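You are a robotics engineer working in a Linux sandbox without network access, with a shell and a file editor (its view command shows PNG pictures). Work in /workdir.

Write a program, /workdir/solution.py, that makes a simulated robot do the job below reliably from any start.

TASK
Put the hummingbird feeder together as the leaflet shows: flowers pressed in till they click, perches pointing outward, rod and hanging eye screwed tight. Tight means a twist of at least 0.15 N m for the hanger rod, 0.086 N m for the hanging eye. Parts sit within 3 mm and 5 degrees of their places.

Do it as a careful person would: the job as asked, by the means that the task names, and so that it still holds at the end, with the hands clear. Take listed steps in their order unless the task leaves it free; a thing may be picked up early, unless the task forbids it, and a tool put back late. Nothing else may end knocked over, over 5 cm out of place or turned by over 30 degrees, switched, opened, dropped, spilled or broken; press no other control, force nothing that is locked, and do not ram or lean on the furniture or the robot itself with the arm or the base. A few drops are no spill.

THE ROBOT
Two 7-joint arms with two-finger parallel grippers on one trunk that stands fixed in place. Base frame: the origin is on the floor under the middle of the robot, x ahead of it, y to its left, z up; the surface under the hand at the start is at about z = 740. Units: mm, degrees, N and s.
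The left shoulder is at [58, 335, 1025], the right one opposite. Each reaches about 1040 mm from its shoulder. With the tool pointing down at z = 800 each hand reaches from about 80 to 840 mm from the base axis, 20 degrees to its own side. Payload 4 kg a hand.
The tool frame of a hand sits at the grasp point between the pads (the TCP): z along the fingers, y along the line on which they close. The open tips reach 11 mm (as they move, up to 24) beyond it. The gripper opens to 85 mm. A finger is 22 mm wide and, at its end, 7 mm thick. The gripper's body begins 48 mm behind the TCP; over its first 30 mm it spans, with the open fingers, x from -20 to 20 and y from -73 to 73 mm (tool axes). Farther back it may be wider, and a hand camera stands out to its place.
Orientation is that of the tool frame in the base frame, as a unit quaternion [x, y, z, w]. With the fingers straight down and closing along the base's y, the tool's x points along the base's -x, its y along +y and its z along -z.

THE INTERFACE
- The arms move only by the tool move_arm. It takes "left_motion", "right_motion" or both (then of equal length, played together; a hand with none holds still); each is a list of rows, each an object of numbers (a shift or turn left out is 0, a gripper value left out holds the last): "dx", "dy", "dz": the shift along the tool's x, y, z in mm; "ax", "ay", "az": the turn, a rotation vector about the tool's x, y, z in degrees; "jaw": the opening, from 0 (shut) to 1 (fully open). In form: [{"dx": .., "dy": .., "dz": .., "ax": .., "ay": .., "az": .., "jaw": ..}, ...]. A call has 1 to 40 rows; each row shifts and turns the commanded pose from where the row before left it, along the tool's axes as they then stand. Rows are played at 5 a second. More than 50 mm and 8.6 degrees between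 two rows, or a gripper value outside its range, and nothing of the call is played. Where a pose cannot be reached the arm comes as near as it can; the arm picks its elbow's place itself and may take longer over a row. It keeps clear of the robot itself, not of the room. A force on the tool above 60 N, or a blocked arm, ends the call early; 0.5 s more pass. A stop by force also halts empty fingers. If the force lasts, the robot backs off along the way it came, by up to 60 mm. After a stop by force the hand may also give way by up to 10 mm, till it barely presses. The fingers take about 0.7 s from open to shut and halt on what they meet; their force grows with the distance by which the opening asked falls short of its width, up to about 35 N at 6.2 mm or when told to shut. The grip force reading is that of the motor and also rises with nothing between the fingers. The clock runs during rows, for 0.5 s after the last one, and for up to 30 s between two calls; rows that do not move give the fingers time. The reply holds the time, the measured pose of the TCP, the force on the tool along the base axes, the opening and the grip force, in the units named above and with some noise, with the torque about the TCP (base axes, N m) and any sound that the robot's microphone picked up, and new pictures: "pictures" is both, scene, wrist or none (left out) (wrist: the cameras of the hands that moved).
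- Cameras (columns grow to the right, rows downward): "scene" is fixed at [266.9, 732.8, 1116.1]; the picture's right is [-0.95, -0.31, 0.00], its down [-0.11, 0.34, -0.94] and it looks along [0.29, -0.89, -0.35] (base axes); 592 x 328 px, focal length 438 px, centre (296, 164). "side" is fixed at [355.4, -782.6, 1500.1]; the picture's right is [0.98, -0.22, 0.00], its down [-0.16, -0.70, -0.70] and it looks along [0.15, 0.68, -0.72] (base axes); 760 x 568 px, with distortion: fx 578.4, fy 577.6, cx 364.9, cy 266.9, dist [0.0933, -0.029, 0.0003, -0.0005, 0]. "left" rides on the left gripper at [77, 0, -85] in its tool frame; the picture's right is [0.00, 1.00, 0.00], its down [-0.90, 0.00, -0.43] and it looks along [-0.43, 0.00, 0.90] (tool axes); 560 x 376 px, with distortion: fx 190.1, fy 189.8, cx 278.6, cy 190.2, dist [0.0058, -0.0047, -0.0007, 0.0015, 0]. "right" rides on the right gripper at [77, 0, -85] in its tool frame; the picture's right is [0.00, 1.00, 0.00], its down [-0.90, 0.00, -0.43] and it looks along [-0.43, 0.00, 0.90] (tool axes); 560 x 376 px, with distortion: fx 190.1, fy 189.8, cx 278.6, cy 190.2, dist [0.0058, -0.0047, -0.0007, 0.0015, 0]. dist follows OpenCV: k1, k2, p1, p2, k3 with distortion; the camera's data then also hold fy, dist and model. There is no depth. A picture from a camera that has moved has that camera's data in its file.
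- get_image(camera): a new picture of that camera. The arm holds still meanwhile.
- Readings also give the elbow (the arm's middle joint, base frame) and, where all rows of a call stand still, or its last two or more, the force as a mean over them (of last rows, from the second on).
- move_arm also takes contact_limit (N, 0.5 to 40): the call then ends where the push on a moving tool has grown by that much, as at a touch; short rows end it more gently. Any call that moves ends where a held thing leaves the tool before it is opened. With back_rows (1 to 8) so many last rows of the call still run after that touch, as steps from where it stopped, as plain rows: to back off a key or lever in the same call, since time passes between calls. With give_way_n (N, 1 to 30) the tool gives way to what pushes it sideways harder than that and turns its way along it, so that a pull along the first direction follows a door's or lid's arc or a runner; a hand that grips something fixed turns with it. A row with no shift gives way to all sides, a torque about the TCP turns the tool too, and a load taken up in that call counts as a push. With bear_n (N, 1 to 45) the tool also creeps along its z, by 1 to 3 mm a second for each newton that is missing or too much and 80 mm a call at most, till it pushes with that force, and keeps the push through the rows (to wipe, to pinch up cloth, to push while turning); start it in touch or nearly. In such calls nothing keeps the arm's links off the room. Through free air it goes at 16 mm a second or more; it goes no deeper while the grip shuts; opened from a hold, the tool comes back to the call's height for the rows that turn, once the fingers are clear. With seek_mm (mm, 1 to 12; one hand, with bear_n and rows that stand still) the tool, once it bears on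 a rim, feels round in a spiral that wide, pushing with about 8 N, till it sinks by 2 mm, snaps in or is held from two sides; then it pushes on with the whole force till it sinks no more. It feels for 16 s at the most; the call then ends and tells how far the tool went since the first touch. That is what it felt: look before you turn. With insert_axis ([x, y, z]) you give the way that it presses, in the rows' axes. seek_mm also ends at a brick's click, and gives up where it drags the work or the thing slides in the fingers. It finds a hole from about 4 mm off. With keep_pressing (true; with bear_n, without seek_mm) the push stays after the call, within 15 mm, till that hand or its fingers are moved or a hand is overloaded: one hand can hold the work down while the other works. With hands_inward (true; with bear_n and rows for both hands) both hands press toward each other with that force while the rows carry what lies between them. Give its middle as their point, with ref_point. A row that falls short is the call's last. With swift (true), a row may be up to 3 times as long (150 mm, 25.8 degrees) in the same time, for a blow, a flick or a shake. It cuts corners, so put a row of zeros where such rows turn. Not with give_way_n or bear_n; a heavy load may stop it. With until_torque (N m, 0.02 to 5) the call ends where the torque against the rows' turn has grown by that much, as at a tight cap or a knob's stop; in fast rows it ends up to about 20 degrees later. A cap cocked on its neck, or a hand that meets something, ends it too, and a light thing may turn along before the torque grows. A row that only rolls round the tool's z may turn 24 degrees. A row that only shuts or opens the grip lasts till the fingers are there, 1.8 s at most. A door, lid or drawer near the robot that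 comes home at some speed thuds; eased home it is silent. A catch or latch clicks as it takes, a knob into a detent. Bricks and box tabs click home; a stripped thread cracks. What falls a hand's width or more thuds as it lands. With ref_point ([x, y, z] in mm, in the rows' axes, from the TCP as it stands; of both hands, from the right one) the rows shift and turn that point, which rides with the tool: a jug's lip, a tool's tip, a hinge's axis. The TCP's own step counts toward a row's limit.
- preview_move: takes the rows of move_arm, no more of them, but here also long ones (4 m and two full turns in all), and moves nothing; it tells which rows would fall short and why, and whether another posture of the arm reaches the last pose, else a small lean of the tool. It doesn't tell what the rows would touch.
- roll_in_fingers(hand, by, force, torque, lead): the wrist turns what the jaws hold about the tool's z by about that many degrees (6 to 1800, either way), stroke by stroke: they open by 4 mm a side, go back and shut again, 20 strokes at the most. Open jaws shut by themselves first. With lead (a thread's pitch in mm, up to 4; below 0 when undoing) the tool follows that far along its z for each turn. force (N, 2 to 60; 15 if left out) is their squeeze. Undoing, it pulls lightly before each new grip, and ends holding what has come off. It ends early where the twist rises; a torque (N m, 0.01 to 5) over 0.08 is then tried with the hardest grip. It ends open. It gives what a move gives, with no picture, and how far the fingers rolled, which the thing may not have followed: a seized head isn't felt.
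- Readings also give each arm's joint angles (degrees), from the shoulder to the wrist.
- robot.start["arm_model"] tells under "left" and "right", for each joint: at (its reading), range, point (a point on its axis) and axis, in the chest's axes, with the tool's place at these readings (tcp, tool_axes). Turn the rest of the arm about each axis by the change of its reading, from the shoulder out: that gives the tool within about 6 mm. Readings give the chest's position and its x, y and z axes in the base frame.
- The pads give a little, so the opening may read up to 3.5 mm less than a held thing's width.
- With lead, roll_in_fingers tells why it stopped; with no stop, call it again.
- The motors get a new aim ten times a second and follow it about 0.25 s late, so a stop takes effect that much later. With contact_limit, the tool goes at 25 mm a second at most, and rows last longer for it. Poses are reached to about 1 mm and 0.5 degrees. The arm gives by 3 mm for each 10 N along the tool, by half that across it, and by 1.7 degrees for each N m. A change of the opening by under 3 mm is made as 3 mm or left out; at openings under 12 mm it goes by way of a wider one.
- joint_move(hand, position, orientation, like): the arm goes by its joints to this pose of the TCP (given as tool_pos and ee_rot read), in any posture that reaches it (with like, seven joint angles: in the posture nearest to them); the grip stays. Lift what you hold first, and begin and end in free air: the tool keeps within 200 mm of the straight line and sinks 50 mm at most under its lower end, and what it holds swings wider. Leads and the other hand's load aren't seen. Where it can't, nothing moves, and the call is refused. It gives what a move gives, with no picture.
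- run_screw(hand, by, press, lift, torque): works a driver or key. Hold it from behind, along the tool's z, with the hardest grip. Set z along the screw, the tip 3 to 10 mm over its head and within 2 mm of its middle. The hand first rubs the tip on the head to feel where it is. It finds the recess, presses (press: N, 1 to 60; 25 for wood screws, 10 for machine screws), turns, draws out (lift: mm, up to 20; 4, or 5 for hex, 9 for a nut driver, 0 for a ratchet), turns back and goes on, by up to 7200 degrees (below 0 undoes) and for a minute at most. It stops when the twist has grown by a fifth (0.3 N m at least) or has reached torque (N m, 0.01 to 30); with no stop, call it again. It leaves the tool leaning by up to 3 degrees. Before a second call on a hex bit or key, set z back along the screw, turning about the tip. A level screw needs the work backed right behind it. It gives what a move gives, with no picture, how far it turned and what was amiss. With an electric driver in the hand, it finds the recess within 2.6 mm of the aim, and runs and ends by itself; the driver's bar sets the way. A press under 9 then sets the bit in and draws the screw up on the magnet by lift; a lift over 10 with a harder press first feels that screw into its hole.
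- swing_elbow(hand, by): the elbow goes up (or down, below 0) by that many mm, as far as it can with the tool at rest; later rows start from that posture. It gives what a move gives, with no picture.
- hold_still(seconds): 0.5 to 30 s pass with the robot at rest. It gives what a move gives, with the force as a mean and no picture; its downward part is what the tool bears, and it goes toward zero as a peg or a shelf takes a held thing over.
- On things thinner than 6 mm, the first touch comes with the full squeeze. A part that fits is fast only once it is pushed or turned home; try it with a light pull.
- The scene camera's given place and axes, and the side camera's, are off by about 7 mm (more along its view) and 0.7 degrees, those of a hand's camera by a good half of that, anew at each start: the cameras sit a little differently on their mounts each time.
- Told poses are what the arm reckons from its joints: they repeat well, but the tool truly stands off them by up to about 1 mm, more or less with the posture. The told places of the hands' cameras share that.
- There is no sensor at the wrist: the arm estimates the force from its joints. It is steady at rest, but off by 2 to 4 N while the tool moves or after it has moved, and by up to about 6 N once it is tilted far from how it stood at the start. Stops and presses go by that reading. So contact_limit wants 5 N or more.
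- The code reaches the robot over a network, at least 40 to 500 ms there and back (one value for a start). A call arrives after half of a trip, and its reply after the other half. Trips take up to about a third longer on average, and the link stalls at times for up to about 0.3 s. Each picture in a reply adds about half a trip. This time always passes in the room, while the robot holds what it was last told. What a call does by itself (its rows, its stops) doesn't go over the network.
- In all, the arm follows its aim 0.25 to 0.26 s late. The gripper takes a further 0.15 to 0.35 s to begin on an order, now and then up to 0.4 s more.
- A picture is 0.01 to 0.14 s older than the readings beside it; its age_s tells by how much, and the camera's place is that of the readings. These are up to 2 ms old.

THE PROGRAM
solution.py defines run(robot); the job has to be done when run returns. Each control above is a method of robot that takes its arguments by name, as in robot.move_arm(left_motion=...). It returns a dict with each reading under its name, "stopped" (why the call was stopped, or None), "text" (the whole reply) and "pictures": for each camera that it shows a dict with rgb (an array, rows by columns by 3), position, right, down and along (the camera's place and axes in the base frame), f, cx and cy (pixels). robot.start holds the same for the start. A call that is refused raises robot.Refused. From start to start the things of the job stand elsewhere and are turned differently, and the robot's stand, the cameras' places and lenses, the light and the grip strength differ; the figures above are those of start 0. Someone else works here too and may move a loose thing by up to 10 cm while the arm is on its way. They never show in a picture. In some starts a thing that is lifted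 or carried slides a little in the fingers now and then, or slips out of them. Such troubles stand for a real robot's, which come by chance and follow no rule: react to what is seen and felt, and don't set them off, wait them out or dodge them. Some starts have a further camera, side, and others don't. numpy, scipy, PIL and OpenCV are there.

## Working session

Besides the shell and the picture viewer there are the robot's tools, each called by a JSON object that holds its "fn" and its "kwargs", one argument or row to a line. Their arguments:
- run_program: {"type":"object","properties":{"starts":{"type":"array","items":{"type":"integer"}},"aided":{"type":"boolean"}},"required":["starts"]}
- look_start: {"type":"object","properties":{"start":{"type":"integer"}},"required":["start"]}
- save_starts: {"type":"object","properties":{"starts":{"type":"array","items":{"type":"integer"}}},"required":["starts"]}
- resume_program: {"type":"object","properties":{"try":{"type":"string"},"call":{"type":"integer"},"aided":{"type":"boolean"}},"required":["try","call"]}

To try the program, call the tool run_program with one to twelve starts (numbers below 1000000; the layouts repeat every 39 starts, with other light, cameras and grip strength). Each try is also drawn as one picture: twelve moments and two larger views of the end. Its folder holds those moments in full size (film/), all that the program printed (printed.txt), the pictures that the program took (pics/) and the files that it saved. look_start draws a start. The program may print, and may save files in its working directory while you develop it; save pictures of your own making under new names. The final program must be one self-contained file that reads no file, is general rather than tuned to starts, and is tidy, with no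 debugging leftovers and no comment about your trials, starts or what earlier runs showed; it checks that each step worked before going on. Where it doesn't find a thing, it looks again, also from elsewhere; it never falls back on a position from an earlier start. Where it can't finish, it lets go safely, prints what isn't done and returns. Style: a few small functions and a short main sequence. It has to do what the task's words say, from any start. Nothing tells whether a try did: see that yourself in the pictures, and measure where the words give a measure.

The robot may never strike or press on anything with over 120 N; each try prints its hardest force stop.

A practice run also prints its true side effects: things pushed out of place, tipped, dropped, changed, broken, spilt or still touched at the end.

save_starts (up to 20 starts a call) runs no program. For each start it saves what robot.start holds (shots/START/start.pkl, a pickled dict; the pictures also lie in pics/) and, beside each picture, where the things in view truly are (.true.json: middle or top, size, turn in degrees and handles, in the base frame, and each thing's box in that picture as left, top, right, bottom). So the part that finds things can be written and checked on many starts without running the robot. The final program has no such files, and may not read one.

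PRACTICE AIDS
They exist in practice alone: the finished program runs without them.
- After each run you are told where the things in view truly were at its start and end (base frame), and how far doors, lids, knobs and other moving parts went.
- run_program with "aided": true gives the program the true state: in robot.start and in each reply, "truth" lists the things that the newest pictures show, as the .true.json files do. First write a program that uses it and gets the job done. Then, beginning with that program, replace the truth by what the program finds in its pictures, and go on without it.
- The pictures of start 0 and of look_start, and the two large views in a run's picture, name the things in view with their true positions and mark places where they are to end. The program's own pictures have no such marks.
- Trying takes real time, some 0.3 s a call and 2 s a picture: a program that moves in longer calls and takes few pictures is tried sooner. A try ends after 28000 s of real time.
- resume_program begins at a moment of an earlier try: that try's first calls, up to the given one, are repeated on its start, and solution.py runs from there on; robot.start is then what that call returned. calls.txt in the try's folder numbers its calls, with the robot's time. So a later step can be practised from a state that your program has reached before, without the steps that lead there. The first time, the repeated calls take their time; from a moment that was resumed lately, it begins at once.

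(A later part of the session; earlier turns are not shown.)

```bash
cd /workdir && wc -l see.py act.py solution.py && cat see.py
```

```text
   573 see.py
   831 act.py
  1452 solution.py
  2856 total
"""Puts the hummingbird feeder together: cover, flowers, perches, washer, rod, moat and eye.

The parts are found by fitting models to their outlines in the pictures of the hand cameras.
Grasps and paths are planned over a height map of all that stands on the table.
Poses are 4 x 4 matrices in the base frame; a part's origin is the middle of its foot.
"""
from collections import namedtuple
from contextlib import suppress
from copy import copy
from functools import lru_cache
from itertools import product

import cv2
import numpy as np
from scipy.optimize import least_squares
from scipy.spatial import KDTree
from scipy.spatial.transform import Rotation

TABLE = 740.0
UP = np.array([0.0, 0.0, 1.0])
norm, inverse = np.linalg.norm, np.linalg.inv


class Trouble(Exception):
    """A step did not work."""


# ---------------------------------------------------------------- geometry

def rot(axis, degrees):
    """Rotation matrix about 'x', 'y', 'z' or a unit vector."""
    if isinstance(axis, str):
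        axis = np.eye(3)['xyz'.index(axis)]
    return cv2.Rodrigues(np.radians(degrees) * np.asarray(axis, float))[0]


def pose(place=(0, 0, 0), axes=np.eye(3)):
    frame = np.eye(4)
    frame[:3, :3], frame[:3, 3] = axes, place
    return frame


def apply(frame, points):
    return np.asarray(points, float) @ frame[:3, :3].T + frame[:3, 3]


def shifted(frame, shift):
    return pose(frame[:3, 3] + shift, frame[:3, :3])


def raised(frame, height):
    return shifted(frame, UP * height)


def twist(six):
    """The pose for a shift (mm) and a rotation vector (degrees)."""
    return pose(six[:3], cv2.Rodrigues(np.radians(np.asarray(six[3:], float)))[0])


def untwist(frame):
    return np.r_[frame[:3, 3], Rotation.from_matrix(frame[:3, :3]).as_rotvec(degrees=True)]


def heading(vector):
    return np.degrees(np.arctan2(vector[..., 1], vector[..., 0]))


def angle(a, b):
    return np.degrees(np.arccos(np.clip(a @ b, -1, 1)))


def upright(frame):
    return frame[2, 2] > 0.99


def apart(a, b):
    """The level distance between two poses."""
    return norm(a[:2, 3] - b[:2, 3])


def lathe(*profile, at=(0, 0), sides=32):
    """Points of a convex body of revolution, given as (radius, height) pairs."""
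    a = np.arange(sides) * 2 * np.pi / sides
    return np.concatenate([np.c_[at[0] + r * np.cos(a), at[1] + r * np.sin(a), np.full(sides, z)]
                           for r, z in profile])


def box(xs, ys, zs):
    return np.array(list(product(xs, ys, zs)), float)


def fourfold(*pieces):
    return [piece @ rot('z', 90 * k).T for k in range(4) for piece in pieces]


def torus(radius, thick, height, sides=16):
    """An upright ring in the x-z plane, as convex pieces."""
    section = lathe((thick, 0), at=(radius, 0), sides=8)
    cuts = [section @ rot('y', 360 * k / sides).T + [0, 0, height] for k in range(sides + 1)]
    return [np.r_[a, b] for a, b in zip(cuts, cuts[1:])]


# ---------------------------------------------------------------- the parts

SPINS = np.array([pose(axes=rot('z', yaw)) for yaw in range(0, 360, 10)])
ASLANT = range(-175, 180, 10)

# A way to take a part: across `width` at `height` on its axis, the tips one of `depths` beyond that point.
# `yaws` turn the closing line about the part's axis, `leans` turn the tool about the closing line.
Grip = namedtuple('Grip', 'height width depths yaws leans', defaults=((90, 270), range(-180, 180, 10)))


class Part:
    """A shape of convex pieces that looks the same `fold` times in a turn about its axis.
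    `rests` are the ways it can lie, as (tilt, spin); the first is half way between up and down.
    `play` is how much wider than a grip the fingers open to pass it."""

    def __init__(self, name, colour, pieces, grips=(), rests=(), fold=36, hue=None, play=12):
        self.name, self.colour, self.pieces, self.grips = name, colour, pieces, grips
        self.hue, self.play = hue, play
        self.points = np.concatenate(pieces)
        self.radius = norm(self.points[:, :2], axis=1).max()
        self.middle = np.array([0, 0, self.points[:, 2].max() / 2])
        self.rests = [np.eye(3)] + [rot('x', tilt) @ rot('z', spin) for tilt, spin in rests]
        self.yaws = range(0, 360 // fold, 10)
        self.spins = SPINS[::36 // fold]

    def lying(self, axes, place, floor=TABLE):
        """The pose on a floor with these axes, the middle over a place."""
        return pose((*(place[:2] - (axes @ self.middle)[:2]), floor - (self.points @ axes[2]).min()), axes)


BOWL = Part('bowl', 'white', [lathe((50, 0), (66, 11), (69.5, 24), (69.6, 37), sides=64),
                              lathe((3.7, 37), (3.7, 64), (2.7, 76), sides=12)],
            [Grip(52, 7.4, [11], leans=(0, -10, 10, -20, 20))])
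COVER = Part('cover', 'red', [lathe((75.3, 0.5), (75.3, 10.8), sides=72), lathe((16, 11), (16, 29))]
             + fourfold(box((60, 97.9), (-9.5, 9.5), (6.1, 10.8)), box((83.2, 89.8), (-3.3, 3.3), (11, 26)),
                        lathe((9, 11), (9, 22), at=(47, 0), sides=12)),
             [Grip(21, 32, (8, 5), [45], (0, -10, 10, -20, 20))], fold=4)
FLOWER = Part('flower', 'gold', [lathe((2.8, 0), (3.8, 3), (3.8, 12), sides=12),
                                 lathe((12.3, 11), (12.7, 19), (12, 19.8))],
              [Grip(15.5, 25.4, (5, 3, 0)), Grip(5.5, 7.6, [4])], [(90, 0), (50, 0), (180, 0)], hue=48)
PERCH = Part('perch', 'green', [box((-8, 8), (-8, 8), (0, 16)), box((8, 37), (-2.75, 2.75), (0.5, 5)),
                                lathe((1.3, -20.8), (2.65, -18.6), (2.65, 18.6), (1.3, 20.8), sides=10)
                                @ rot('x', 90).T + [37.5, 0, 2.65]],
             [Grip(9, 16, (6, 3, 0, -3), (0, 180)), Grip(11, 16, (4, 1, -2), leans=ASLANT)],
             [(60, -90), (160, -90), (90, 16), (-90, -16), (90, 90)], fold=1)
WASHER = Part('washer', 'black', [lathe((12.4, 0), (12.9, 0.5), (12.9, 7.5), (12.4, 8))],
              [Grip(4, 25.8, (2, 0))], [(90, 0)])
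ROD = Part('rod', 'gold', [lathe((11.4, 0), (12.4, 1), (12.4, 14.2), (11.4, 15.2)),
                           lathe((3.7, 15), (3.7, 87), sides=12), lathe((8.7, 87), (8.7, 90)),
                           lathe((2.7, 90), (2.7, 128.5), sides=12)],
           [Grip(109, 5.4, (16, 8), leans=range(-40, 41, 10)), Grip(45, 7.4, (7, 4))], [(93, 0)], hue=41, play=26)
MOAT = Part('moat', 'red', [lathe((24.2, 0), (26.9, 2.8), (26.9, 25.5), (26.2, 26.2), sides=48),
                            lathe((7, 26), (7, 30), sides=12)], [Grip(18, 53.8, [8])], [(90, 0), (169, 0)])
EYE = Part('eye', 'gold', [lathe((10.7, 0), (11.7, 1), (11.7, 12.6), (11.2, 13.2)),
                           lathe((8, 13), (5, 16), sides=12)] + torus(11.9, 2.1, 27.4),
           [Grip(27.4, 4.2, [10.4], [0], [0]), Grip(27.4, 28, (8, 4), leans=ASLANT), Grip(7, 23.4, (7, 4), leans=ASLANT)],
           [(90, 0), (90, 45), (90, -45), (90, 90), (108, 0)], fold=2, hue=41)
RACK = Part('rack', 'wood', [box((-115, 115), (-20, 20), (0, 8))]
            + [lathe((8.7, 8), (8.7, 20), at=(x, 0), sides=12) for x in (-90, -30, 30, 90)], fold=2)
LEAFLET = Part('leaflet', 'white', [np.r_[box([k * 13.5], (-210, 210), [k * 26.5]),
                                          box([k * 13.5 + 13.5], (-210, 210), [k * 26.5 + 26.5])]
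                                    for k in range(10)])
PADS = Part('pads', 'black', [box((-11, 9), (42.5 * side, 46 * side), (-2, 10)) for side in (1, -1)])
LOOSE = (COVER, BOWL, MOAT, PERCH, WASHER, ROD, EYE, FLOWER)

# Per colour: hue range, least saturation, and the mix of R, G and B that falls across its outline.
Colour = namedtuple('Colour', 'hues saturation mix')
COLOURS = {
    'red': Colour((-40, 12), 0.2, (1, -1, 0)),
    'wood': Colour((12, 31), 0.25, (1, 0, -1)),
    'gold': Colour((32, 66), 0.30, (0, 1, -1)),
    'green': Colour((75, 195), 0.10, (-1, 0, 0)),
    'white': Colour((195, 290), 0.07, (-0.7, 0, 1)),
    'black': Colour((-60, 300), 0.0, (-1, 0, 0)),
}


def tip_reach(gap):
    """How far the finger tips stand beyond the TCP at an opening."""
    return np.sqrt(57.15 ** 2 - (gap / 2 - 5.5) ** 2) - 32.5


def gripper_pieces(gap):
    """The gripper as convex pieces in the tool frame."""
    tip, y = tip_reach(gap), gap / 2
    finger = [np.r_[box((-11, 11), (y, y + 7.5), (tip - 38, tip)), box((-8, 8), (y + 13,), (tip - 38, tip - 25))],
              box((-14, 14), (y + 1, y + 28), (tip - 55, tip - 38)),
              np.r_[box((-20, 20), (y, y + 14), (tip - 50, tip - 40)), box((-20, 20), (5, 20), (-90, -75))],
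              np.r_[box((-14, 14), (y + 18, y + 31), (tip - 55, tip - 42)),
                    box((-14, 14), (y / 1.6 + 28, y / 1.6 + 47), (-95, -80))]]
    return finger + [piece * [1, -1, 1] for piece in finger] + [
        box((-20, 20), (-40, 40), (-70, -48)), lathe((40, -68), (40, -75), sides=16)]


# ---------------------------------------------------------------- pictures

CAMERA = pose((77, 0, -85), rot('y', -25.4) @ rot('z', 90))


def on_table(places):
    return (abs(places[..., 0] - 590) < 400) & (abs(places[..., 1] + 60) < 690)


class View:
    """An undistorted picture of a hand camera, in which the table is neutral grey."""

    def __init__(self, picture, mount, gap):
        self.focal = np.array([picture['f'], picture.get('fy', picture['f'])])
        self.centre = np.array([picture['cx'], picture['cy']])
        lens = np.array([[self.focal[0], 0, self.centre[0]], [0, self.focal[1], self.centre[1]], [0, 0, 1]])
        self.shape = picture['rgb'].shape[:2]
        maps = cv2.initUndistortRectifyMap(lens, np.array(picture.get('dist', [0.0] * 5), float), None, lens,
                                           self.shape[::-1], cv2.CV_32FC1)
        rgb = cv2.remap(np.float32(picture['rgb']), *maps, cv2.INTER_CUBIC, borderMode=cv2.BORDER_REPLICATE)
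        axes = Rotation.from_matrix(np.array([picture[k] for k in ('right', 'down', 'along')]).T).as_matrix()
        self.told = pose(picture['position'], axes)
        self.mount_at(mount)
        self.free = np.zeros(self.shape, bool)
        self.free[2:-2, 2:-2] = True
        self.free = self.without(gripper_pieces(gap), self.told @ inverse(CAMERA)).free
        self.rgb = cv2.GaussianBlur(rgb / self.table_colour(np.maximum(cv2.blur(rgb, (5, 5)), 1)), (0, 0), 0.6)
        self.cache = {}

    def mount_at(self, mount):
        self.frame = self.told @ mount
        self.back = inverse(self.frame)

    def table_colour(self, rgb):
        """The table's colour at each pixel; its tint drifts smoothly with shade and glare."""
        pixels = np.indices(self.shape)[::-1].transpose(1, 2, 0)
        u, v = np.float32((pixels - self.centre) / self.shape[::-1] * 2).transpose(2, 0, 1)
        terms = np.dstack([u ** 0, u, v, u * u, u * v, v * v])
        plain = self.free & (rgb.min(2) > 0.55 * rgb.max(2)) & (rgb.max(2) > 35) & (rgb[..., 2] < 0.97 * rgb[..., 0])
        plain = (plain & on_table(self.cast(pixels, TABLE)))[::6, ::6]
        plain |= plain.sum() < 60
        seen, basis = rgb[::6, ::6][plain], terms[::6, ::6][plain]
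        tint = np.log(seen / seen[:, 1:2])
        drift = np.vstack([np.median(tint, 0), np.zeros((5, 3))])
        for _ in range(4):
            weighted = basis.T / (1 + (norm(tint - basis @ drift, axis=1) / 0.04) ** 4)
            drift = np.linalg.solve(weighted @ basis + np.diag([1e-3, 4, 4, 8, 8, 8]), weighted @ tint)
        return np.float32(np.median(seen[:, 1]) * np.exp(terms @ drift))

    def project(self, points):
        local = apply(self.back, points)
        return local[..., :2] / np.maximum(local[..., 2:], 8.0) * self.focal + self.centre

    def cast(self, pixels, height):
        """Where the rays through pixels meet the level plane at a height."""
        flat = (np.asarray(pixels, float) - self.centre) / self.focal
        ray = np.concatenate([flat, np.ones_like(flat[..., :1])], -1) @ self.frame[:3, :3].T
        return self.frame[:3, 3] + ray * (height - self.frame[2, 3]) / np.minimum(ray[..., 2:], -0.02)

    def range(self, frame):
        return norm(frame[:3, 3] - self.frame[:3, 3])

    def paint(self, pieces, frame, fine=1, corner=(0, 0), shape=None):
        """A body's silhouette, in the whole picture or in a window of it."""
        mask = np.zeros(np.multiply(self.shape if shape is None else shape, fine), np.uint8)
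        pixels = (self.project(apply(frame, np.concatenate(pieces))) - corner + 0.5) * fine - 0.5
        pixels = np.int32(np.round(np.clip(pixels, -2e3 * fine, 2e3 * fine) * 8))
        for piece in np.split(pixels, np.cumsum([len(piece) for piece in pieces])[:-1]):
            cv2.fillConvexPoly(mask, cv2.convexHull(piece), 1, shift=3)
        return mask

    def without(self, pieces, frame):
        """The view with what a body hides left out."""
        view = copy(self)
        view.free = self.free & (cv2.dilate(self.paint(pieces, frame), np.ones((5, 5), np.uint8)) == 0)
        return view

    def past(self, things, place):
        """The view with those pieces of things left out that may hide a place."""
        eye, pieces = self.frame[:3, 3], [apply(thing.frame, piece) for thing in things for piece in thing.part.pieces]
        front = [piece for piece in pieces
                 if piece[:, 2].max() > place[2] and norm(piece - eye, axis=1).min() < norm(place - eye)]
        return self.without(front, pose()) if front else self

    def sample(self, layer, points):
        """A layer's values where points appear, and zero where they are out of sight."""
        u, v = np.moveaxis(np.int32(np.clip(self.project(points).round(), 0, np.subtract(self.shape[::-1], 1))), -1, 0)
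        return layer[v, u] * self.free[v, u]

    def shows(self, part, frame):
        """The share of a part that is in sight."""
        return self.sample(self.free, apply(frame, part.points)).mean()

    def mask(self, colour):
        if colour not in self.cache:
            hue, saturation, value = cv2.split(cv2.cvtColor(np.maximum(self.rgb, 1e-3), cv2.COLOR_RGB2HSV))
            (low, high), least, _ = COLOURS[colour]
            mask = ((hue - low) % 360 <= high - low) & (saturation >= least)
            if colour in ('green', 'black'):
                shade = value / cv2.blur(cv2.morphologyEx(value, cv2.MORPH_CLOSE, np.ones((71, 71))), (9, 9))
                green = (self.rgb[..., 1] > 1.15 * self.rgb[..., 0]) & (self.rgb[..., 1] > self.rgb[..., 2])
                mask &= shade < 0.85 if colour == 'green' else (shade < 0.5) & (saturation < 0.35) & ~green
            if colour == 'gold':  # shaded brass is as brown as wood, but comes in thin strips
                wide = cv2.dilate(cv2.morphologyEx(self.mask('wood'), cv2.MORPH_OPEN, np.ones((6, 6))), np.ones((9, 9)))
                mask |= self.mask('wood') > wide
            self.cache[colour] = np.uint8(mask & (value > (0.4 if colour == 'white' else 0.04)))
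        return self.cache[colour]

    def layers(self, colour):
        """The colour's contrast channel and its softened mask."""
        if (colour, 'layers') not in self.cache:
            self.cache[colour, 'layers'] = (self.rgb @ np.float32(COLOURS[colour].mix),
                                            cv2.GaussianBlur(np.float32(self.mask(colour)), (0, 0), 1.0))
        return self.cache[colour, 'layers']

    def patches(self, colour):
        """A label for each patch of a colour."""
        mask = self.mask(colour) & self.free
        return cv2.connectedComponents(cv2.morphologyEx(mask, cv2.MORPH_CLOSE, np.ones((3, 3))))[1] * mask

    def match(self, part, frame):
        """How well a part's silhouette and the patches of its colour under it cover each other."""
        labels, body = self.patches(part.colour), (self.paint(part.pieces, frame) > 0) & self.free
        both = body & (labels > 0)
        if not both.any():
            return 0.0
        share = both.sum() / (body | np.isin(labels, np.unique(labels[both]))).sum()
        red, green, blue = self.rgb[both].mean(0)
        return share * (1 - min(0.3, 0.03 * abs(60 * (green - blue) / (red - blue) - part.hue)) if part.hue else 1)


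def outline(view, pieces, frame):
    """Points of a body's visible outline (in its own frame), their pixels and outward normals."""
    points, normals = [], []
    for piece in pieces:
        pixels = view.project(apply(frame, piece))
        hull = cv2.convexHull(np.float32(pixels), returnPoints=False)[:, 0]
        sides = pixels[np.roll(hull, -1)] - pixels[hull]
        length = norm(sides, axis=1) + 1e-9
        along = np.arange(0.75, min(length.sum(), 3000), 1.5)
        k = np.searchsorted(np.cumsum(length), along)
        share = (1 - (np.cumsum(length)[k] - along) / length[k])[:, None]
        points.append(piece[hull[k]] * (1 - share) + piece[np.roll(hull, -1)[k]] * share)
        normals.append(sides[k][:, ::-1] * [1, -1] / length[k, None])
    points, normals = np.concatenate(points), np.concatenate(normals)
    pixels = view.project(apply(frame, points))
    keep = view.sample(view.free, apply(frame, points))
    if keep.any():
        corner = np.floor(pixels[keep].min(0)) - 4
        body = view.paint(pieces, frame, 3, corner, np.int32(pixels[keep].max(0) - corner + 5)[::-1])
        for out in (0.9, 2.2):
            probe = np.int32((pixels[keep] + out * normals[keep] - corner + 0.5) * 3)
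            keep[keep] = body[probe[:, 1], probe[:, 0]] == 0
    return points[keep], pixels[keep], normals[keep]


def find_edges(view, colour, pixels, normals, span):
    """How far along the normals the colour's edge lies, and whether there is one."""
    contrast, inside = view.layers(colour)
    steps = np.arange(-span - 2, span + 2.01, 0.5)
    where = np.float32(pixels[:, None] + steps[:, None] * normals[:, None])
    profile = cv2.remap(contrast, where, None, cv2.INTER_CUBIC, borderMode=cv2.BORDER_REPLICATE)
    member = cv2.remap(inside, where, None, cv2.INTER_LINEAR)
    fall = profile[:, 2:-4] - profile[:, 4:-2]
    rank = fall[:, 1:] * np.clip(member[:, 1:-6] - 0.6 * member[:, 7:], 0, 1) / (1 + (steps[4:-3] / span) ** 2)
    k, rows = rank[:, :-1].argmax(1) + 2, np.arange(len(pixels))
    fall = np.pad(fall, ((0, 0), (1, 1)), 'edge')
    k = np.clip(k + np.argmax([fall[rows, k + d] for d in (-1, 0, 1)], 0) - 1, 1, fall.shape[1] - 2)
    before, peak, after = (fall[rows, k + d] for d in (-1, 0, 1))
    nudge = np.clip(0.5 * (before - after) / np.minimum(before - 2 * peak + after, -1e-6), -1, 1)
    return steps[k + 2] + 0.5 * nudge, rank.max(1) > 0.008


def fit(sightings, place, spread, spans=(6, 4, 2.5, 1.5, 1.5)):
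    """Move models onto their outlines. `sightings` are (view, part) pairs, and `place(x, k)` gives
    the pose in sighting k for the parameters x, which are expected within `spread` of zero.
    Returns x and, for each sighting, the share of the outline that lies on an edge."""
    spread = np.asarray(spread, float)
    x, loose, support = np.zeros(len(spread)), spread > 0, np.zeros(len(sightings))
    for span in spans:
        slopes, misses = [np.zeros((0, loose.sum()))], [np.zeros(0)]
        for k, (view, part) in enumerate(sightings):
            points, pixels, normals = outline(view, part.pieces, place(x, k))
            if len(points) < 6:
                continue
            miss, seen = find_edges(view, part.colour, pixels, normals, span)
            support[k] = np.mean(seen & (abs(miss) < 1.3))
            slope = [((view.project(apply(place(x + 0.01 * unit, k), points)) - pixels) * normals).sum(1) / 0.01
                     for unit in np.eye(len(x))[loose]]
            slopes.append(np.transpose(slope)[seen])
            misses.append(miss[seen])
        slope, miss, step = np.concatenate(slopes), np.concatenate(misses), np.zeros(loose.sum())
        stiffness = spread[loose] ** -2
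        for _ in range(4):
            weighted = slope.T / (1 + ((miss - slope @ step) / (0.45 * span)) ** 2)
            step = np.linalg.solve(weighted @ slope + np.diag(stiffness), weighted @ miss - stiffness * x[loose])
        x[loose] += step
    return x, support


SLIDING, PROPPED = (9, 9, 0, 0, 0, 12), (9, 9, 6, 12, 12, 12)


def refine(views, part, frame, spread=SLIDING, axes=np.eye(3), **options):
    """Fit one part's pose; `spread` is its freedom along and about `axes` (mm, degrees)."""
    pivot = pose(apply(frame, part.middle), axes)
    rest = inverse(pivot) @ frame
    x, support = fit([(view, part) for view in views], lambda x, k: pivot @ twist(x) @ rest, spread, **options)
    return pivot @ twist(x) @ rest, support.mean()


# ---------------------------------------------------------------- finding things

class Thing:
    """A part somewhere, and how well the pictures bear that out."""

    def __init__(self, part, frame, score=1.0):
        self.part, self.frame, self.score = part, frame, score
        self.middle = apply(frame, part.middle)

    def clashes(self, other):
        return norm((self.middle - other.middle)[:2]) < (20 if self.part.colour == other.part.colour else 12)


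def best(things):
    return max(things, key=lambda thing: thing.score)


def guesses(view, part, patch, floor):
    """Poses of a part on a floor that match a patch of pixels: the best for each way of lying."""
    corner = np.maximum(patch.min(0) - 25, 0)
    shape = (np.minimum(patch.max(0) + 25, view.shape[::-1]) - corner)[::-1]
    free = view.free[corner[1]:, corner[0]:][:shape[0], :shape[1]]
    centre, found = patch.mean(0), []
    for rest in part.rests:
        matches = []
        for yaw in part.yaws if abs(rest[2, 2]) > 0.99 else range(0, 360, 20):
            frame = part.lying(rot('z', yaw) @ rest, view.cast(centre, floor + 12), floor)
            for _ in range(3):
                body = view.paint(part.pieces, frame, 1, corner, shape) & free
                area = body.sum()
                if not 0.3 < area / len(patch) < 3:
                    break
                both = body[tuple((patch - corner).T[::-1])].sum()
                matches.append(Thing(part, frame, both / (area + len(patch) - both)))
                drawn = np.argwhere(body).mean(0)[::-1] + corner
                frame = shifted(frame, view.cast(centre, floor + 12) - view.cast(drawn, floor + 12))
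            if not matches:
                break
        found += [best(matches)] if matches else []
    return [thing for thing in found if thing.score > 0.4 and view.shows(part, thing.frame) > 0.6]


def confirm(views, guess, spread=SLIDING):
    """Fit a guess to the nearest views that show it, and rate the result."""
    part, frame = guess.part, guess.frame
    views = sorted((view for view in views if view.shows(part, frame) > 0.6), key=lambda view: view.range(frame))[:3]
    if not views:
        return Thing(part, frame, 0)
    for _ in range(1 + (spread is PROPPED)):
        frame, support = refine(views, part, frame, spread)
    score = np.median([view.match(part, frame) for view in views]) * (0.5 + 0.5 * support) + 0.04 * upright(frame)
    if spread is PROPPED:
        sunk = max(TABLE - apply(frame, part.points)[:, 2].min(), 0)
        frame, score = raised(frame, sunk), score - 0.07 - 0.03 * sunk - (len(views) < 2)
    return Thing(part, frame, score)


def detect(view, views, parts, known):
    """The things that explain the coloured patches of a view, borne out by `views`."""
    things = []
    decks = [(apply(thing.frame, thing.part.pieces[0])[:, 2].max(), view.paint(thing.part.pieces[:1], thing.frame))
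             for thing in known if thing.part in (COVER, RACK)]
    for colour in dict.fromkeys(part.colour for part in parts):
        labels = view.patches(colour)
        areas = np.bincount(labels.ravel())
        for thing in known:
            if thing.part.colour in (colour, 'white'):
                covered = sum(deck for _, deck in decks) * (thing.part is BOWL)
                labels[cv2.dilate(view.paint(thing.part.pieces, thing.frame), np.ones((7, 7))) > covered] = 0
        for label in np.flatnonzero(np.bincount(labels.ravel(), minlength=len(areas))[1:] > 20 + 0.1 * areas[1:]) + 1:
            patch = np.argwhere(labels == label)[:, ::-1]
            if not on_table(view.cast(patch.mean(0), TABLE + 30)):
                continue
            floors = [TABLE] + [floor for floor, deck in decks if deck[labels == label].mean() > 0.5]
            rivals = [guess for part in parts if part.colour == colour
                      for floor in floors for guess in guesses(view, part, patch, floor)]
            rivals = [confirm(views, guess) for guess in sorted(rivals, key=lambda guess: -guess.score)[:6]]
            if rivals and len(views) > 1 and best(rivals).score < 0.8:
                rivals += [confirm(views, rival, PROPPED) for rival in sorted(rivals, key=lambda rival: -rival.score)[:3]]
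            things += [best(rivals)] if rivals else []
    return things


def gather(views, parts, known, expected=()):
    """The things that the views show besides the known ones; of rival readings the best is kept."""
    things = []

    def enter(thing):
        rivals = [other for other in things + known if thing.clashes(other)]
        if thing.score > 0.45 and on_table(thing.middle) and all(
                thing.score > other.score and other not in known for other in rivals):
            things[:] = [other for other in things if other not in rivals] + [thing]

    for colour in dict.fromkeys(part.colour for part in parts):
        clear = views
        for thing in known:
            if thing.part.colour == colour:  # its patches would run together with those of a neighbour
                clear = [view.without(thing.part.pieces, thing.frame) for view in clear]
        for thing in expected:
            if thing.part.colour == colour:
                enter(confirm([view.past(known, thing.middle) for view in clear], thing))
        for view in views:
            sure = [thing for thing in things if thing.score > 0.85]
            for thing in detect(view, clear, [part for part in parts if part.colour == colour], known + sure):
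                enter(thing)
    return things


def find_leaflet(views):
    """The leaflet's pose: the one that covers most paper and least else."""
    probes = box((-1.5, -0.5, 0.5, 1.5, 3, 5), np.linspace(-272.5, 272.5, 23), [0])
    probes = probes @ [[13.5, 0, 26.5], [0, 1, 0], [0, 0, 0]]
    inside = (probes[:, 0] > 0) & (abs(probes[:, 1]) < 210)
    probes[:, 2] = np.maximum(probes[:, 2], 0)
    frames = [pose((x, y, TABLE), rot('z', yaw))
              for x, y, yaw in product(range(650, 1000, 15), range(-300, 301, 25), range(-20, 21, 5))]
    points = np.array([apply(frame, probes) for frame in frames])
    paper = sum(view.sample(np.int32(view.mask('white') | view.mask('red')), points) for view in views)
    other = sum(np.int32(view.sample(view.free, points)) for view in views) - paper
    votes = np.where(inside, paper - 2 * other, -paper).sum(1)
    return refine(views, LEAFLET, frames[np.argmax(votes)], (20, 20, 0, 0, 0, 4), spans=(16, 12, 8, 5, 3))[0]


def find_edge(views):
    """The x at which the table begins."""
    xs = np.arange(150, 450, 10)
    points = box(xs, range(-400, 401, 20), [TABLE]).reshape(len(xs), -1, 3)
    beyond = sum(view.sample(np.int32(view.mask('wood') | view.mask('black') | view.mask('white')) - 0.5, points)
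                 for view in views).sum(1)
    return xs[beyond >= 0].max(initial=150) + 10


def pads_seen(view):
    """The pixel at which a view shows the middle between the open pads."""
    view, tool = copy(view), view.told @ inverse(CAMERA)
    view.free = np.pad(np.ones(np.subtract(view.shape, 2), bool), 1)
    return view.project(refine([view], PADS, tool, (5, 5, 5, 0, 0, 0), tool[:3, :3], spans=(5, 3, 2, 1.5))[0][:3, 3])


def calibrate(views, known):
    """Find how a camera sits on its mount: its views have to agree on where things stand,
    and to show the fingers where they are."""
    seen = [(view, thing) for view in views for thing in detect(view, [view], LOOSE, known)
            if upright(thing.frame) and thing.score > 0.6 and view.shows(thing.part, thing.frame) > 0.8]
    column = None
    for tolerance in (30, 8):
        middles = np.array([thing.middle for _, thing in seen])
        pixels = [view.project(middle) for (view, _), middle in zip(seen, middles)]
        weight = np.array([(250 / view.range(thing.frame)) ** 2 * thing.score for view, thing in seen])
        same = np.array([[a.part is b.part and apart(a.frame, b.frame) < tolerance for _, b in seen] for _, a in seen])
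        average = same * weight ** 2 / (same @ weight ** 2)[:, None]

        def misfit(six):
            for view in views:
                view.mount_at(twist(six))
            places = np.array([view.cast(pixel, z) for (view, _), pixel, z in zip(seen, pixels, middles[:, 2])])
            middle = views[0].project((views[0].told @ inverse(CAMERA))[:3, 3])[0]
            return np.r_[((places - average @ places)[:, :2] * weight[:, None]).ravel(),
                         six / [30, 30, 50, 2, 2, 2], [middle - (column or middle)] * 20]

        six = least_squares(misfit, np.zeros(6), loss='soft_l1', f_scale=0.4).x
        misfit(six)
        column = np.median([pads_seen(view)[0] for view in views])
        seen = [(view, confirm([view], Thing(thing.part, shifted(thing.frame, view.cast(pixel, middle[2]) - middle))))
                for (view, thing), pixel, middle in zip(seen, pixels, middles)]
    return twist(six)
```

```bash
cd /workdir && sed -n 1,420p act.py
```

```text
from see import *  #DBG
from dbg import log, truths  #DBG

# ---------------------------------------------------------------- room to move

def filled(pieces, spacing):
    """Points that fill convex pieces."""
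    points = [np.concatenate(pieces)]
    for piece in pieces:
        corners = piece[::len(piece) // 32 + 1]
        share = np.linspace(0, 1, int(np.ptp(piece, axis=0).max() / spacing) + 2)[:, None, None, None]
        points.append((corners[:, None] * share + corners * (1 - share)).reshape(-1, 3))
    points = np.concatenate(points)
    return points[np.unique(points // spacing, axis=0, return_index=True)[1]]


@lru_cache(None)
def hand_shape(*gaps):
    """Points of the finger ends and of the rest of the hand, at these openings."""
    pieces = [gripper_pieces(gap) for gap in gaps]
    ends = [piece for each in pieces for piece in (each[0], each[4])]
    rest = [piece for each in pieces for piece in each[1:4] + each[5:-1]]
    rest += [lathe((46, -85), (46, -360), sides=12), box((30, 102), (-24, 24), (-125, -72)),
             box((0, 90), (-48, 48), (-215, -140))]
    return np.r_[np.concatenate(ends), filled(ends, 4)], filled(rest, 11)


class Terrain:
    """Height maps of things on the table, in which they are grown by 2, 6, 12 and 24 mm."""

    def __init__(self, things):
        heights, self.maps = np.full((900, 650), TABLE, np.float32), []
        pieces = [apply(thing.frame, piece) for thing in things for piece in thing.part.pieces]
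        for piece in sorted(pieces, key=lambda piece: piece[:, 2].max()):
            cv2.fillConvexPoly(heights, cv2.convexHull(self.cells(piece)), piece[:, 2].max())
        for size in (3, 5, 7, 13):
            heights = cv2.dilate(heights, cv2.getStructuringElement(cv2.MORPH_ELLIPSE, (size, size)))
            self.maps.append(heights)

    @staticmethod
    def cells(points):
        return np.int32(np.clip(points[:, :2] / 2 + (0.5, 450.5), 0, (649, 899)))

    def depths(self, points):
        """How far points reach down into each map."""
        u, v = self.cells(points).T
        return np.array([(heights[v, u] - points[:, 2]).max() for heights in self.maps])

    def crowding(self, tool, hold):
        """A cost for how close the hand comes to things; infinite if it would touch them."""
        ends, rest = (self.depths(apply(tool, points)) for points in hand_shape(hold.width, hold.gap))
        hits = (ends > -0.8) | (rest[[1, 2, 3, 3]] > -5)
        return np.inf if hits[0] else hits[1:] @ (4, 2, 1)

    def cheapest(self, tools, costs, hold, limit):
        """The least cost under a limit among tool poses once crowding is added, and its index."""
        lowest = (tools[:, 2, :3] @ hand_shape(hold.width, hold.gap)[0].T).min(1) + tools[:, 2, 3]
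        costs, index = np.where(lowest < TABLE + 0.8, np.inf, costs), None
        for k in np.argsort(costs):
            if costs[k] >= limit:
                break
            cost = costs[k] + self.crowding(tools[k], hold)
            if cost < limit:
                limit, index = cost, k
        return limit, index


def open_ground(things, places):
    """How far each place is from the nearest thing."""
    points = np.concatenate([apply(thing.frame, filled(thing.part.pieces, 10)) for thing in things])
    return KDTree(points[:, :2]).query(places[:, :2])[0]


# ---------------------------------------------------------------- the hands

DOWN = np.diag([-1.0, 1.0, -1.0])
ROW = ('dx', 'dy', 'dz', 'ax', 'ay', 'az')
WRIST, FOREARM, UPPER_ARM = 309.5, 314.0, 421.0


def lean(tools):
    return np.degrees(np.arccos(np.clip(-tools[..., 2, 2], -1, 1)))


class Hand:
    """One arm. `aim` is its commanded pose, `tool` the measured one, `load` what it holds."""

    def __init__(self, robot, name):
        self.robot, self.name, self.side = robot, name, 1 if name == 'left' else -1
        self.shoulder = np.add(robot.start['chest position'], robot.start['arm_model'][name]['point'][1])
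        self.mount, self.load, self.heard = np.eye(4), None, ''
        self.read(robot.start)
        self.aim, self.usual = self.tool, [*self.joints[:6], 0]

    def read(self, reply):
        self.reply, self.gap, self.joints = reply, reply[self.name + '_finger_gap'], reply[self.name + '_joint angles']
        self.tool = pose(reply[self.name + '_tool_pos'], Rotation.from_quat(reply[self.name + '_ee_rot']).as_matrix())
        self.heard += str(reply.get('heard', ''))

    def command(self, control, **arguments):
        try:
            self.read(control(**arguments))
        except self.robot.Refused as refusal:
            raise Trouble(refusal) from refusal

    def view(self):
        return View(self.reply['pictures'][self.name], self.mount, self.gap)

    def arm(self, tools):
        """The line from the shoulder to the wrist."""
        return tools[..., :3, 3] - WRIST * tools[..., :3, 2] - self.shoulder

    def roll(self, tools):
        """How far the tool is turned from having its camera toward the shoulder, the way the wrist can."""
        x, z = tools[..., :3, 0], tools[..., :3, 2]
        return (self.side * (heading(z * x[..., 2:] / (z[..., 2:] - 1.000001) - x) - heading(self.arm(tools))) + 10) % 360 - 10

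    def stance(self, place, roll, slant=(0, 0)):
        """The tool pose at a place with this roll, leaning by the rotation vector `slant`."""
        frame = twist(np.r_[place, slant, 0])
        return frame @ pose(axes=rot('z', heading(self.arm(frame @ pose(axes=DOWN))) + self.side * roll) @ DOWN)

    def strain(self, tools):
        """A cost for how awkward tool poses are; infinite where they are out of reach."""
        arm = self.arm(tools)
        span, wrist = norm(arm, axis=-1), arm + self.shoulder
        pitch = np.arcsin(arm[..., 2] / span) - np.arccos(np.clip(
            (span ** 2 + FOREARM ** 2 - UPPER_ARM ** 2) / (2 * FOREARM * span), -1, 1))
        ahead = (arm[..., :2] * tools[..., :2, 2]).sum(-1) / norm(arm[..., :2], axis=-1)
        bend = np.degrees(np.arccos(np.clip(np.cos(pitch) * ahead + np.sin(pitch) * tools[..., 2, 2], -1, 1)))
        skew = np.degrees(abs(tools[..., 2, 1]))
        slack = np.min([(720 - span) / 40, (span - 290) / 60, (105 - bend) / 15, (bend - 12) / 20,
                        (168 - 0.7 * lean(tools) - abs(self.roll(tools) - 180)) / 25, (64 - lean(tools)) / 5,
                        (wrist[..., 0] - 200) / 50, (wrist[..., 1] * self.side + 300) / 50, 20 - skew], axis=0)
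        return np.where(slack < 0, np.inf, 2 * np.maximum(1 - slack, 0) + 0.06 * lean(tools) + 0.15 * skew)

    def within_reach(self, tool):
        """The pose, moved level toward or away from the shoulder as far as the arm needs."""
        arm = self.arm(tool)
        level = np.clip(norm(arm[:2]), *np.sqrt(np.maximum(np.square([285, 724]) - arm[2] ** 2, 200 ** 2)))
        return shifted(tool, arm * (1, 1, 0) * (level / norm(arm[:2]) - 1))

    def between(self, start, goal, step=44, turn=7.6):
        """The poses of the rows that lead from one pose to another."""
        ends = [np.r_[tool[:3, 3], self.roll(tool), np.cross(-UP, tool[:3, 2])[:2]
                      * lean(tool) / max(norm(tool[:2, 2]), 1e-9)] for tool in (start, goal)]
        count = int(max(norm(goal[:3, 3] - start[:3, 3]) / step, abs(ends[1][3] - ends[0][3]) / turn)) + 1
        while True:
            way = [self.within_reach(self.stance(s[:3], s[3], s[4:])) for s in np.linspace(*ends, count + 1)[1:]]
            steps = np.array([untwist(inverse(a) @ b) for a, b in zip([start] + way, way)])
            if count > 99 or max(norm(steps[:, :3], axis=1).max() / step, norm(steps[:, 3:], axis=1).max() / turn) < 1.1:
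                return way
            count += 1

    def play(self, rows, look=False, **options):
        """Run rows; tells whether a touch ended them."""
        for k in range(0, len(rows), 40):
            if look and k + 40 >= len(rows):
                options['pictures'] = 'wrist'
            self.command(self.robot.move_arm, **{self.name + '_motion': rows[k:k + 40]}, **options)
            for row in rows[k:k + 40]:
                self.aim = self.aim @ twist([row.get(key, 0) for key in ROW])
            error, stopped = untwist(inverse(self.aim) @ self.tool), self.reply['stopped']
            log(self, 'play', len(rows), options, error)  #DBG
            if 'bear_n' in options and not stopped:
                self.aim = self.tool @ pose((0, 0, 0.3 * max(self.reply[self.name + '_force'][2], 0)))
            elif stopped or norm(error) > 2:
                self.aim = self.tool
            else:
                self.aim = self.aim @ twist(0.3 * error)
            if stopped and 'left the tool' in stopped:
                self.load = None
                raise Trouble('a part slipped out of the fingers')
            if stopped and 'contact_limit' in options:
                return True
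            if stopped or 'out of reach' in self.reply['text'] and not look:
                raise Trouble(stopped or 'a pose was out of reach')
        return False

    def go(self, *goals, gap=None, **options):
        """Move through poses, pausing at each; an empty hand moves faster."""
        options.setdefault('swift', not self.load and 'contact_limit' not in options)
        way = [self.aim]
        for goal in goals:
            if norm(untwist(inverse(way[-1]) @ goal)) > 0.3:
                way += self.between(way[-1], goal, *(70, 16) * options['swift'])
                way += way[-1:]
        rows = [dict(zip(ROW, untwist(inverse(a) @ b).tolist())) for a, b in zip(way, way[1:])] + [{}]
        if gap is not None:
            rows[0]['jaw'] = gap / 85
        return self.play(rows, **options)

    def settle(self):
        """Undo awkward postures: a wrist at the end of its roll or bent over backward, and a sagging elbow."""
        log(self, 'joints', self.joints, self.reply[self.name + '_elbow'])  #DBG
        if abs(self.joints[6]) > 170:  # at the end of its roll the arm cannot even rise
            self.play([{'az': -self.side * self.joints[6] / 12}], look=True)
        if lean(self.aim) < 10 and self.joints[5] < 0:
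            self.go(raised(self.aim, max(0, 1070 - self.aim[2, 3])))
            tool = self.stance(self.aim[:3, 3], 180)
            with suppress(Trouble):
                self.command(self.robot.joint_move, hand=self.name, position=tool[:3, 3].tolist(), like=self.usual,
                             orientation=Rotation.from_matrix(tool[:3, :3]).as_quat().tolist())
            self.aim = self.tool
            log(self, 'unflipped', self.joints, self.reply['text'][:300])  #DBG
        axis, elbow = self.arm(self.tool) / norm(self.arm(self.tool)), self.reply[self.name + '_elbow'] - self.shoulder
        elbow -= axis * (elbow @ axis)
        sag = norm(elbow) * norm(axis[:2]) - elbow[2]
        if lean(self.aim) < 10 and sag > 130 and self.aim[2, 3] > 880:
            self.command(self.robot.swing_elbow, hand=self.name, by=sag - 40)
            log(self, 'swung', sag, self.joints)  #DBG

    def lower(self, goal):
        """Move gently until a touch; tells how far above the goal the tool stays."""
        self.go(goal, contact_limit=6)
        return self.tool[2, 3] - goal[2, 3]

    def jaws(self, gap):
        self.play([{'jaw': gap / 85}])

    def lift_off(self, force, gap):
        """Take a push away, open the fingers and rise clear, however far the arm had given."""
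        self.play([{'dz': -0.3 * force}, {}])
        self.jaws(gap)
        self.go(raised(self.aim, 6 + force / 2))


# ---------------------------------------------------------------- planning

# A part's pose in the tool frame, with the openings on it and clear of it, and a cost for how insecure that is.
Hold = namedtuple('Hold', 'width gap height frame cost')
# A pose for a part, with the cost of going on from there. `lean` limits the tool's lean, and `roll` is
# the wrist's roll from the middle of its range with which a part that is screwed on has to arrive.
Goal = namedtuple('Goal', 'frame cost seat lean roll', defaults=(0, None, 64, np.nan))
Plan = namedtuple('Plan', 'cost hand thing hold start goal')


@lru_cache(None)
def holds(part):
    """The ways to hold a part in which the hand touches it only where it is meant to."""
    body, found = filled(part.pieces, 2 + part.radius // 20), []
    for grip in part.grips:
        tip = tip_reach(grip.width)
        for yaw, tilt, depth, side in product(grip.yaws, grip.leans, grip.depths, (0, -4, 4, -7, 7)):
            axes = rot('z', yaw) @ rot('y', tilt) @ DOWN
            frame = inverse(pose(UP * grip.height - axes @ (side, 0, tip - depth), axes))
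            x, y, z = apply(frame, body).T
            beside = abs(y) - grip.width / 2
            fingers = (abs(x) < 12) & (z < tip + 1) & (beside > 0.7) & ((beside < 22) | (z < tip - 34))
            if (tilt or not side) and not np.any(fingers | (abs(x) < 22) & (z < -46)):
                cost = 0.08 * side ** 2 + 0.5 * (grip.depths[0] - depth)
                found.append(Hold(grip.width, grip.width + part.play, grip.height, frame, cost))
    return found


def plan(hand, thing, terrain, goals):
    """The cheapest way for a hand to take a thing to one of the goals."""
    options, now = holds(thing.part), hand.roll(hand.aim)
    rolls_along = thing.part is EYE and not upright(thing.frame)  # closing fingers take its ring at any spin
    starts = thing.frame @ (SPINS if rolls_along else thing.part.spins)
    grasps = inverse([hold.frame for hold in options])[:, None]
    picks = starts @ grasps
    taking = (hand.strain(picks) + 0.004 * abs(hand.roll(picks) - now) + norm(thing.middle - hand.aim[:3, 3]) / 200
              + [[hold.cost] for hold in options])
    usable = np.flatnonzero(taking.min(1) < np.inf)
    frames, costs, _, leans, rolls = zip(*goals)
    puts = np.array(frames) @ grasps[usable]
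    roll = hand.roll(puts)
    putting = (np.where(lean(puts) > leans, np.inf, hand.strain(puts)) + costs
               + np.where(np.isnan(rolls), 0.003 * abs(roll - now), 0.2 * abs((roll - 180) * hand.side - rolls)))
    least, chosen = taking[usable].min(1) + putting.min(1), Plan(np.inf, hand, thing, None, None, None)
    for k in np.argsort(least):
        if least[k] >= chosen.cost:
            break
        hold = options[usable[k]]
        take, i = terrain.cheapest(picks[usable[k]], taking[usable[k]], hold, chosen.cost - putting[k].min())
        put, j = terrain.cheapest(puts[k], putting[k], hold, chosen.cost - take if i is not None else 0)
        if j is not None:
            chosen = Plan(take + put, hand, thing, hold, starts[i], goals[j])
    return chosen


# ---------------------------------------------------------------- the bench

# A step of the leaflet. Seats are poses on the cover. Coming down, the part meets the feeder `entry`
# above its seat and comes to rest `proud` above it.
Step = namedtuple('Step', 'part seats entry proud finish lean roll', defaults=(36, np.nan))
Load = namedtuple('Load', 'part frame origin')
UNDER_COVER = pose((0, 0, -29))


class Bench:
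    """What stands on the table, and the moves that keep clear of it."""

    def __init__(self, robot):
        self.hands = [Hand(robot, 'left'), Hand(robot, 'right')]
        self.hand = self.hands[0]
        self.fixed, self.loose, self.mounted = [], [], []
        self.feeder, self.edge, self.searches = pose(), 0, 0

    def known(self):
        return self.fixed + [Thing(part, self.feeder @ seat) for part, seat in self.mounted]

    def things(self, without=None):
        return self.known() + [thing for thing in self.loose if thing is not without]

    def taken(self, part):
        """The seats that hold a part of this kind."""
        return [seat for other, seat in self.mounted if other is part]

    def use(self, hand):
        if hand is not self.hand:
            self.park()
        self.hand = hand

    def park(self):
        self.travel(self.hand.stance((380, 480 * self.hand.side, 990), 110))
        self.hand.settle()

    def headroom(self, tools, gap=None):
        """The height at which the hand and its load pass all things at each of these poses."""
        hand, terrain = self.hand, Terrain(self.things())
        body = np.concatenate(hand_shape(round(hand.gap), round(gap or hand.gap)))
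        if hand.load:
            body = np.r_[body, apply(hand.load.frame, filled(hand.load.part.pieces, 8))]
        return max(tool[2, 3] + terrain.depths(apply(tool, body))[-1] for tool in tools) + 18

    def travel(self, goal, **options):
        """Go up as far as needed, across, and down to the goal."""
        self.hand.settle()
        start = self.hand.aim
        height = self.headroom([start] + self.hand.between(start, goal, 20, 7), options.get('gap'))
        self.hand.go(*(raised(tool, max(0, height - tool[2, 3])) for tool in (start, goal)), goal, **options)

    def look(self, tool, **options):
        """A view from the nearest free pose above this one."""
        tool = self.hand.within_reach(tool)
        self.travel(raised(tool, max(0, self.headroom([tool], options.get('gap')) - tool[2, 3])), look=True, **options)
        return self.hand.view()

    def viewpoint(self, thing, axes):
        """The tool pose with these axes from which the camera sees a thing clear of the fingers."""
        radius = thing.part.radius
        return pose(thing.middle - axes @ (35 + 0.3 * radius, 0, 50 + radius + thing.part.middle[2]), axes)

    def sweep(self, inner=520, outer=690, roll=15):
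        """Views of the whole table from both hands."""
        views = {}
        for hand in self.hands:
            self.use(hand)
            stances = [hand.stance((inner, 120 * hand.side, 920), roll + 95 * k) for k in range(4)]
            stances += [hand.stance((outer, 400 * hand.side, 930), 200, (0, -10)),
                        hand.stance((380, 480 * hand.side, 990), 110)]
            views[hand] = [self.look(stance, gap=85) for stance in stances]
        return views

    def survey(self):
        """Calibrate the cameras and find everything on the table."""
        first = {hand: hand.view() for hand in self.hands}
        for hand in self.hands:  # the wrists may start anywhere in their range
            hand.play([{'az': -hand.side * hand.joints[6] / 8}] * 3)
        self.hand = self.hands[1]
        views = {hand: views + [first[hand]] for hand, views in self.sweep().items()}
        every = sum(views.values(), [])
        self.fixed = [Thing(LEAFLET, find_leaflet(every))]
        for hand in self.hands:
            hand.mount = calibrate(views[hand], self.fixed)
            log(hand, 'mount', untwist(hand.mount))  #DBG
        self.fixed, self.edge = [Thing(LEAFLET, find_leaflet(every))], find_edge(every)
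        self.fixed += sorted(gather(every, (RACK,), self.fixed), key=lambda rack: rack.score)[-1:]
        self.notice(every)

    def notice(self, views):
        """Bring the loose things up to date where these views show them well."""
        shown = [thing for thing in self.loose if any(
            view.past(self.known(), thing.middle).shows(thing.part, thing.frame) > 0.8
            for view in views if view.range(thing.frame) < 330)]
        self.loose = [thing for thing in self.loose if thing not in shown]
        parts = [part for part in LOOSE if len(self.taken(part)) < (4 if part in (FLOWER, PERCH) else 1)]
        self.loose += gather(views, parts, self.things(), shown)
        log(self.hand, 'notice', [thing for thing in self.loose if thing not in shown], self.fixed)  #DBG

    def base(self):
        """The part that shows where the feeder stands, and its seat."""
        return self.mounted[min(1, len(self.mounted) - 1)]

    def refit(self, view):
        """Measure where the feeder stands, by its cover and flowers or else its bowl; tells how far it has moved."""
        load, feeder = self.hand.load, self.feeder
        if load:
            view = view.without(load.part.pieces, self.hand.tool @ load.frame)
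        for spans in ((12, 8, 5), (6, 4, 3), (2, 1.5)):
            sightings, seats, behind = [], [], view
            for part, seat in self.mounted[:0:-1] or self.mounted:
                if part in (BOWL, COVER, FLOWER):
                    sightings.append((behind, part))
                    seats.append(seat)
                behind = behind.without(part.pieces, feeder @ seat)
            x, support = fit(sightings, lambda x, k: feeder @ twist(x) @ seats[k], (8, 8, 0, 0, 0, 5 * (part is COVER)), spans)
            feeder = feeder @ twist(x)
        log(self.hand, 'refit', untwist(inverse(self.feeder) @ feeder), support[-1], feeder[:2, 3], heading(feeder[:3, 0]), truths(self.hand))  #DBG
        if support[-1] < 0.65:
            raise Trouble('the feeder is not where it stood')
        moved, self.feeder = apart(feeder, self.feeder), feeder
        return moved

    def sits(self, thing, seat):
        """Whether a thing is on a seat, if not yet home."""
        off = inverse(self.feeder @ seat) @ thing.frame
        return norm(off[:2, 3]) < 3.5 and abs(off[2, 3]) < 7 and upright(off) and (
            thing.part is not PERCH or abs(heading(off[:3, 0])) < 8)

    def spin(self, view):
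        """By how much the tabs have turned since the feeder was measured, within a quarter turn."""
        tabs = np.concatenate(fourfold(box((84, 90, 95), (-6, 0, 6), [11])))
        hit = 2 * np.int32(view.mask('red') | view.mask('green')) - 1
        return max(range(-45, 45), key=lambda yaw: view.sample(hit, apply(self.feeder, tabs @ rot('z', yaw).T)).sum())

    def find_feeder(self, views):
        """Find the feeder in views from afar, in case it has been moved."""
```

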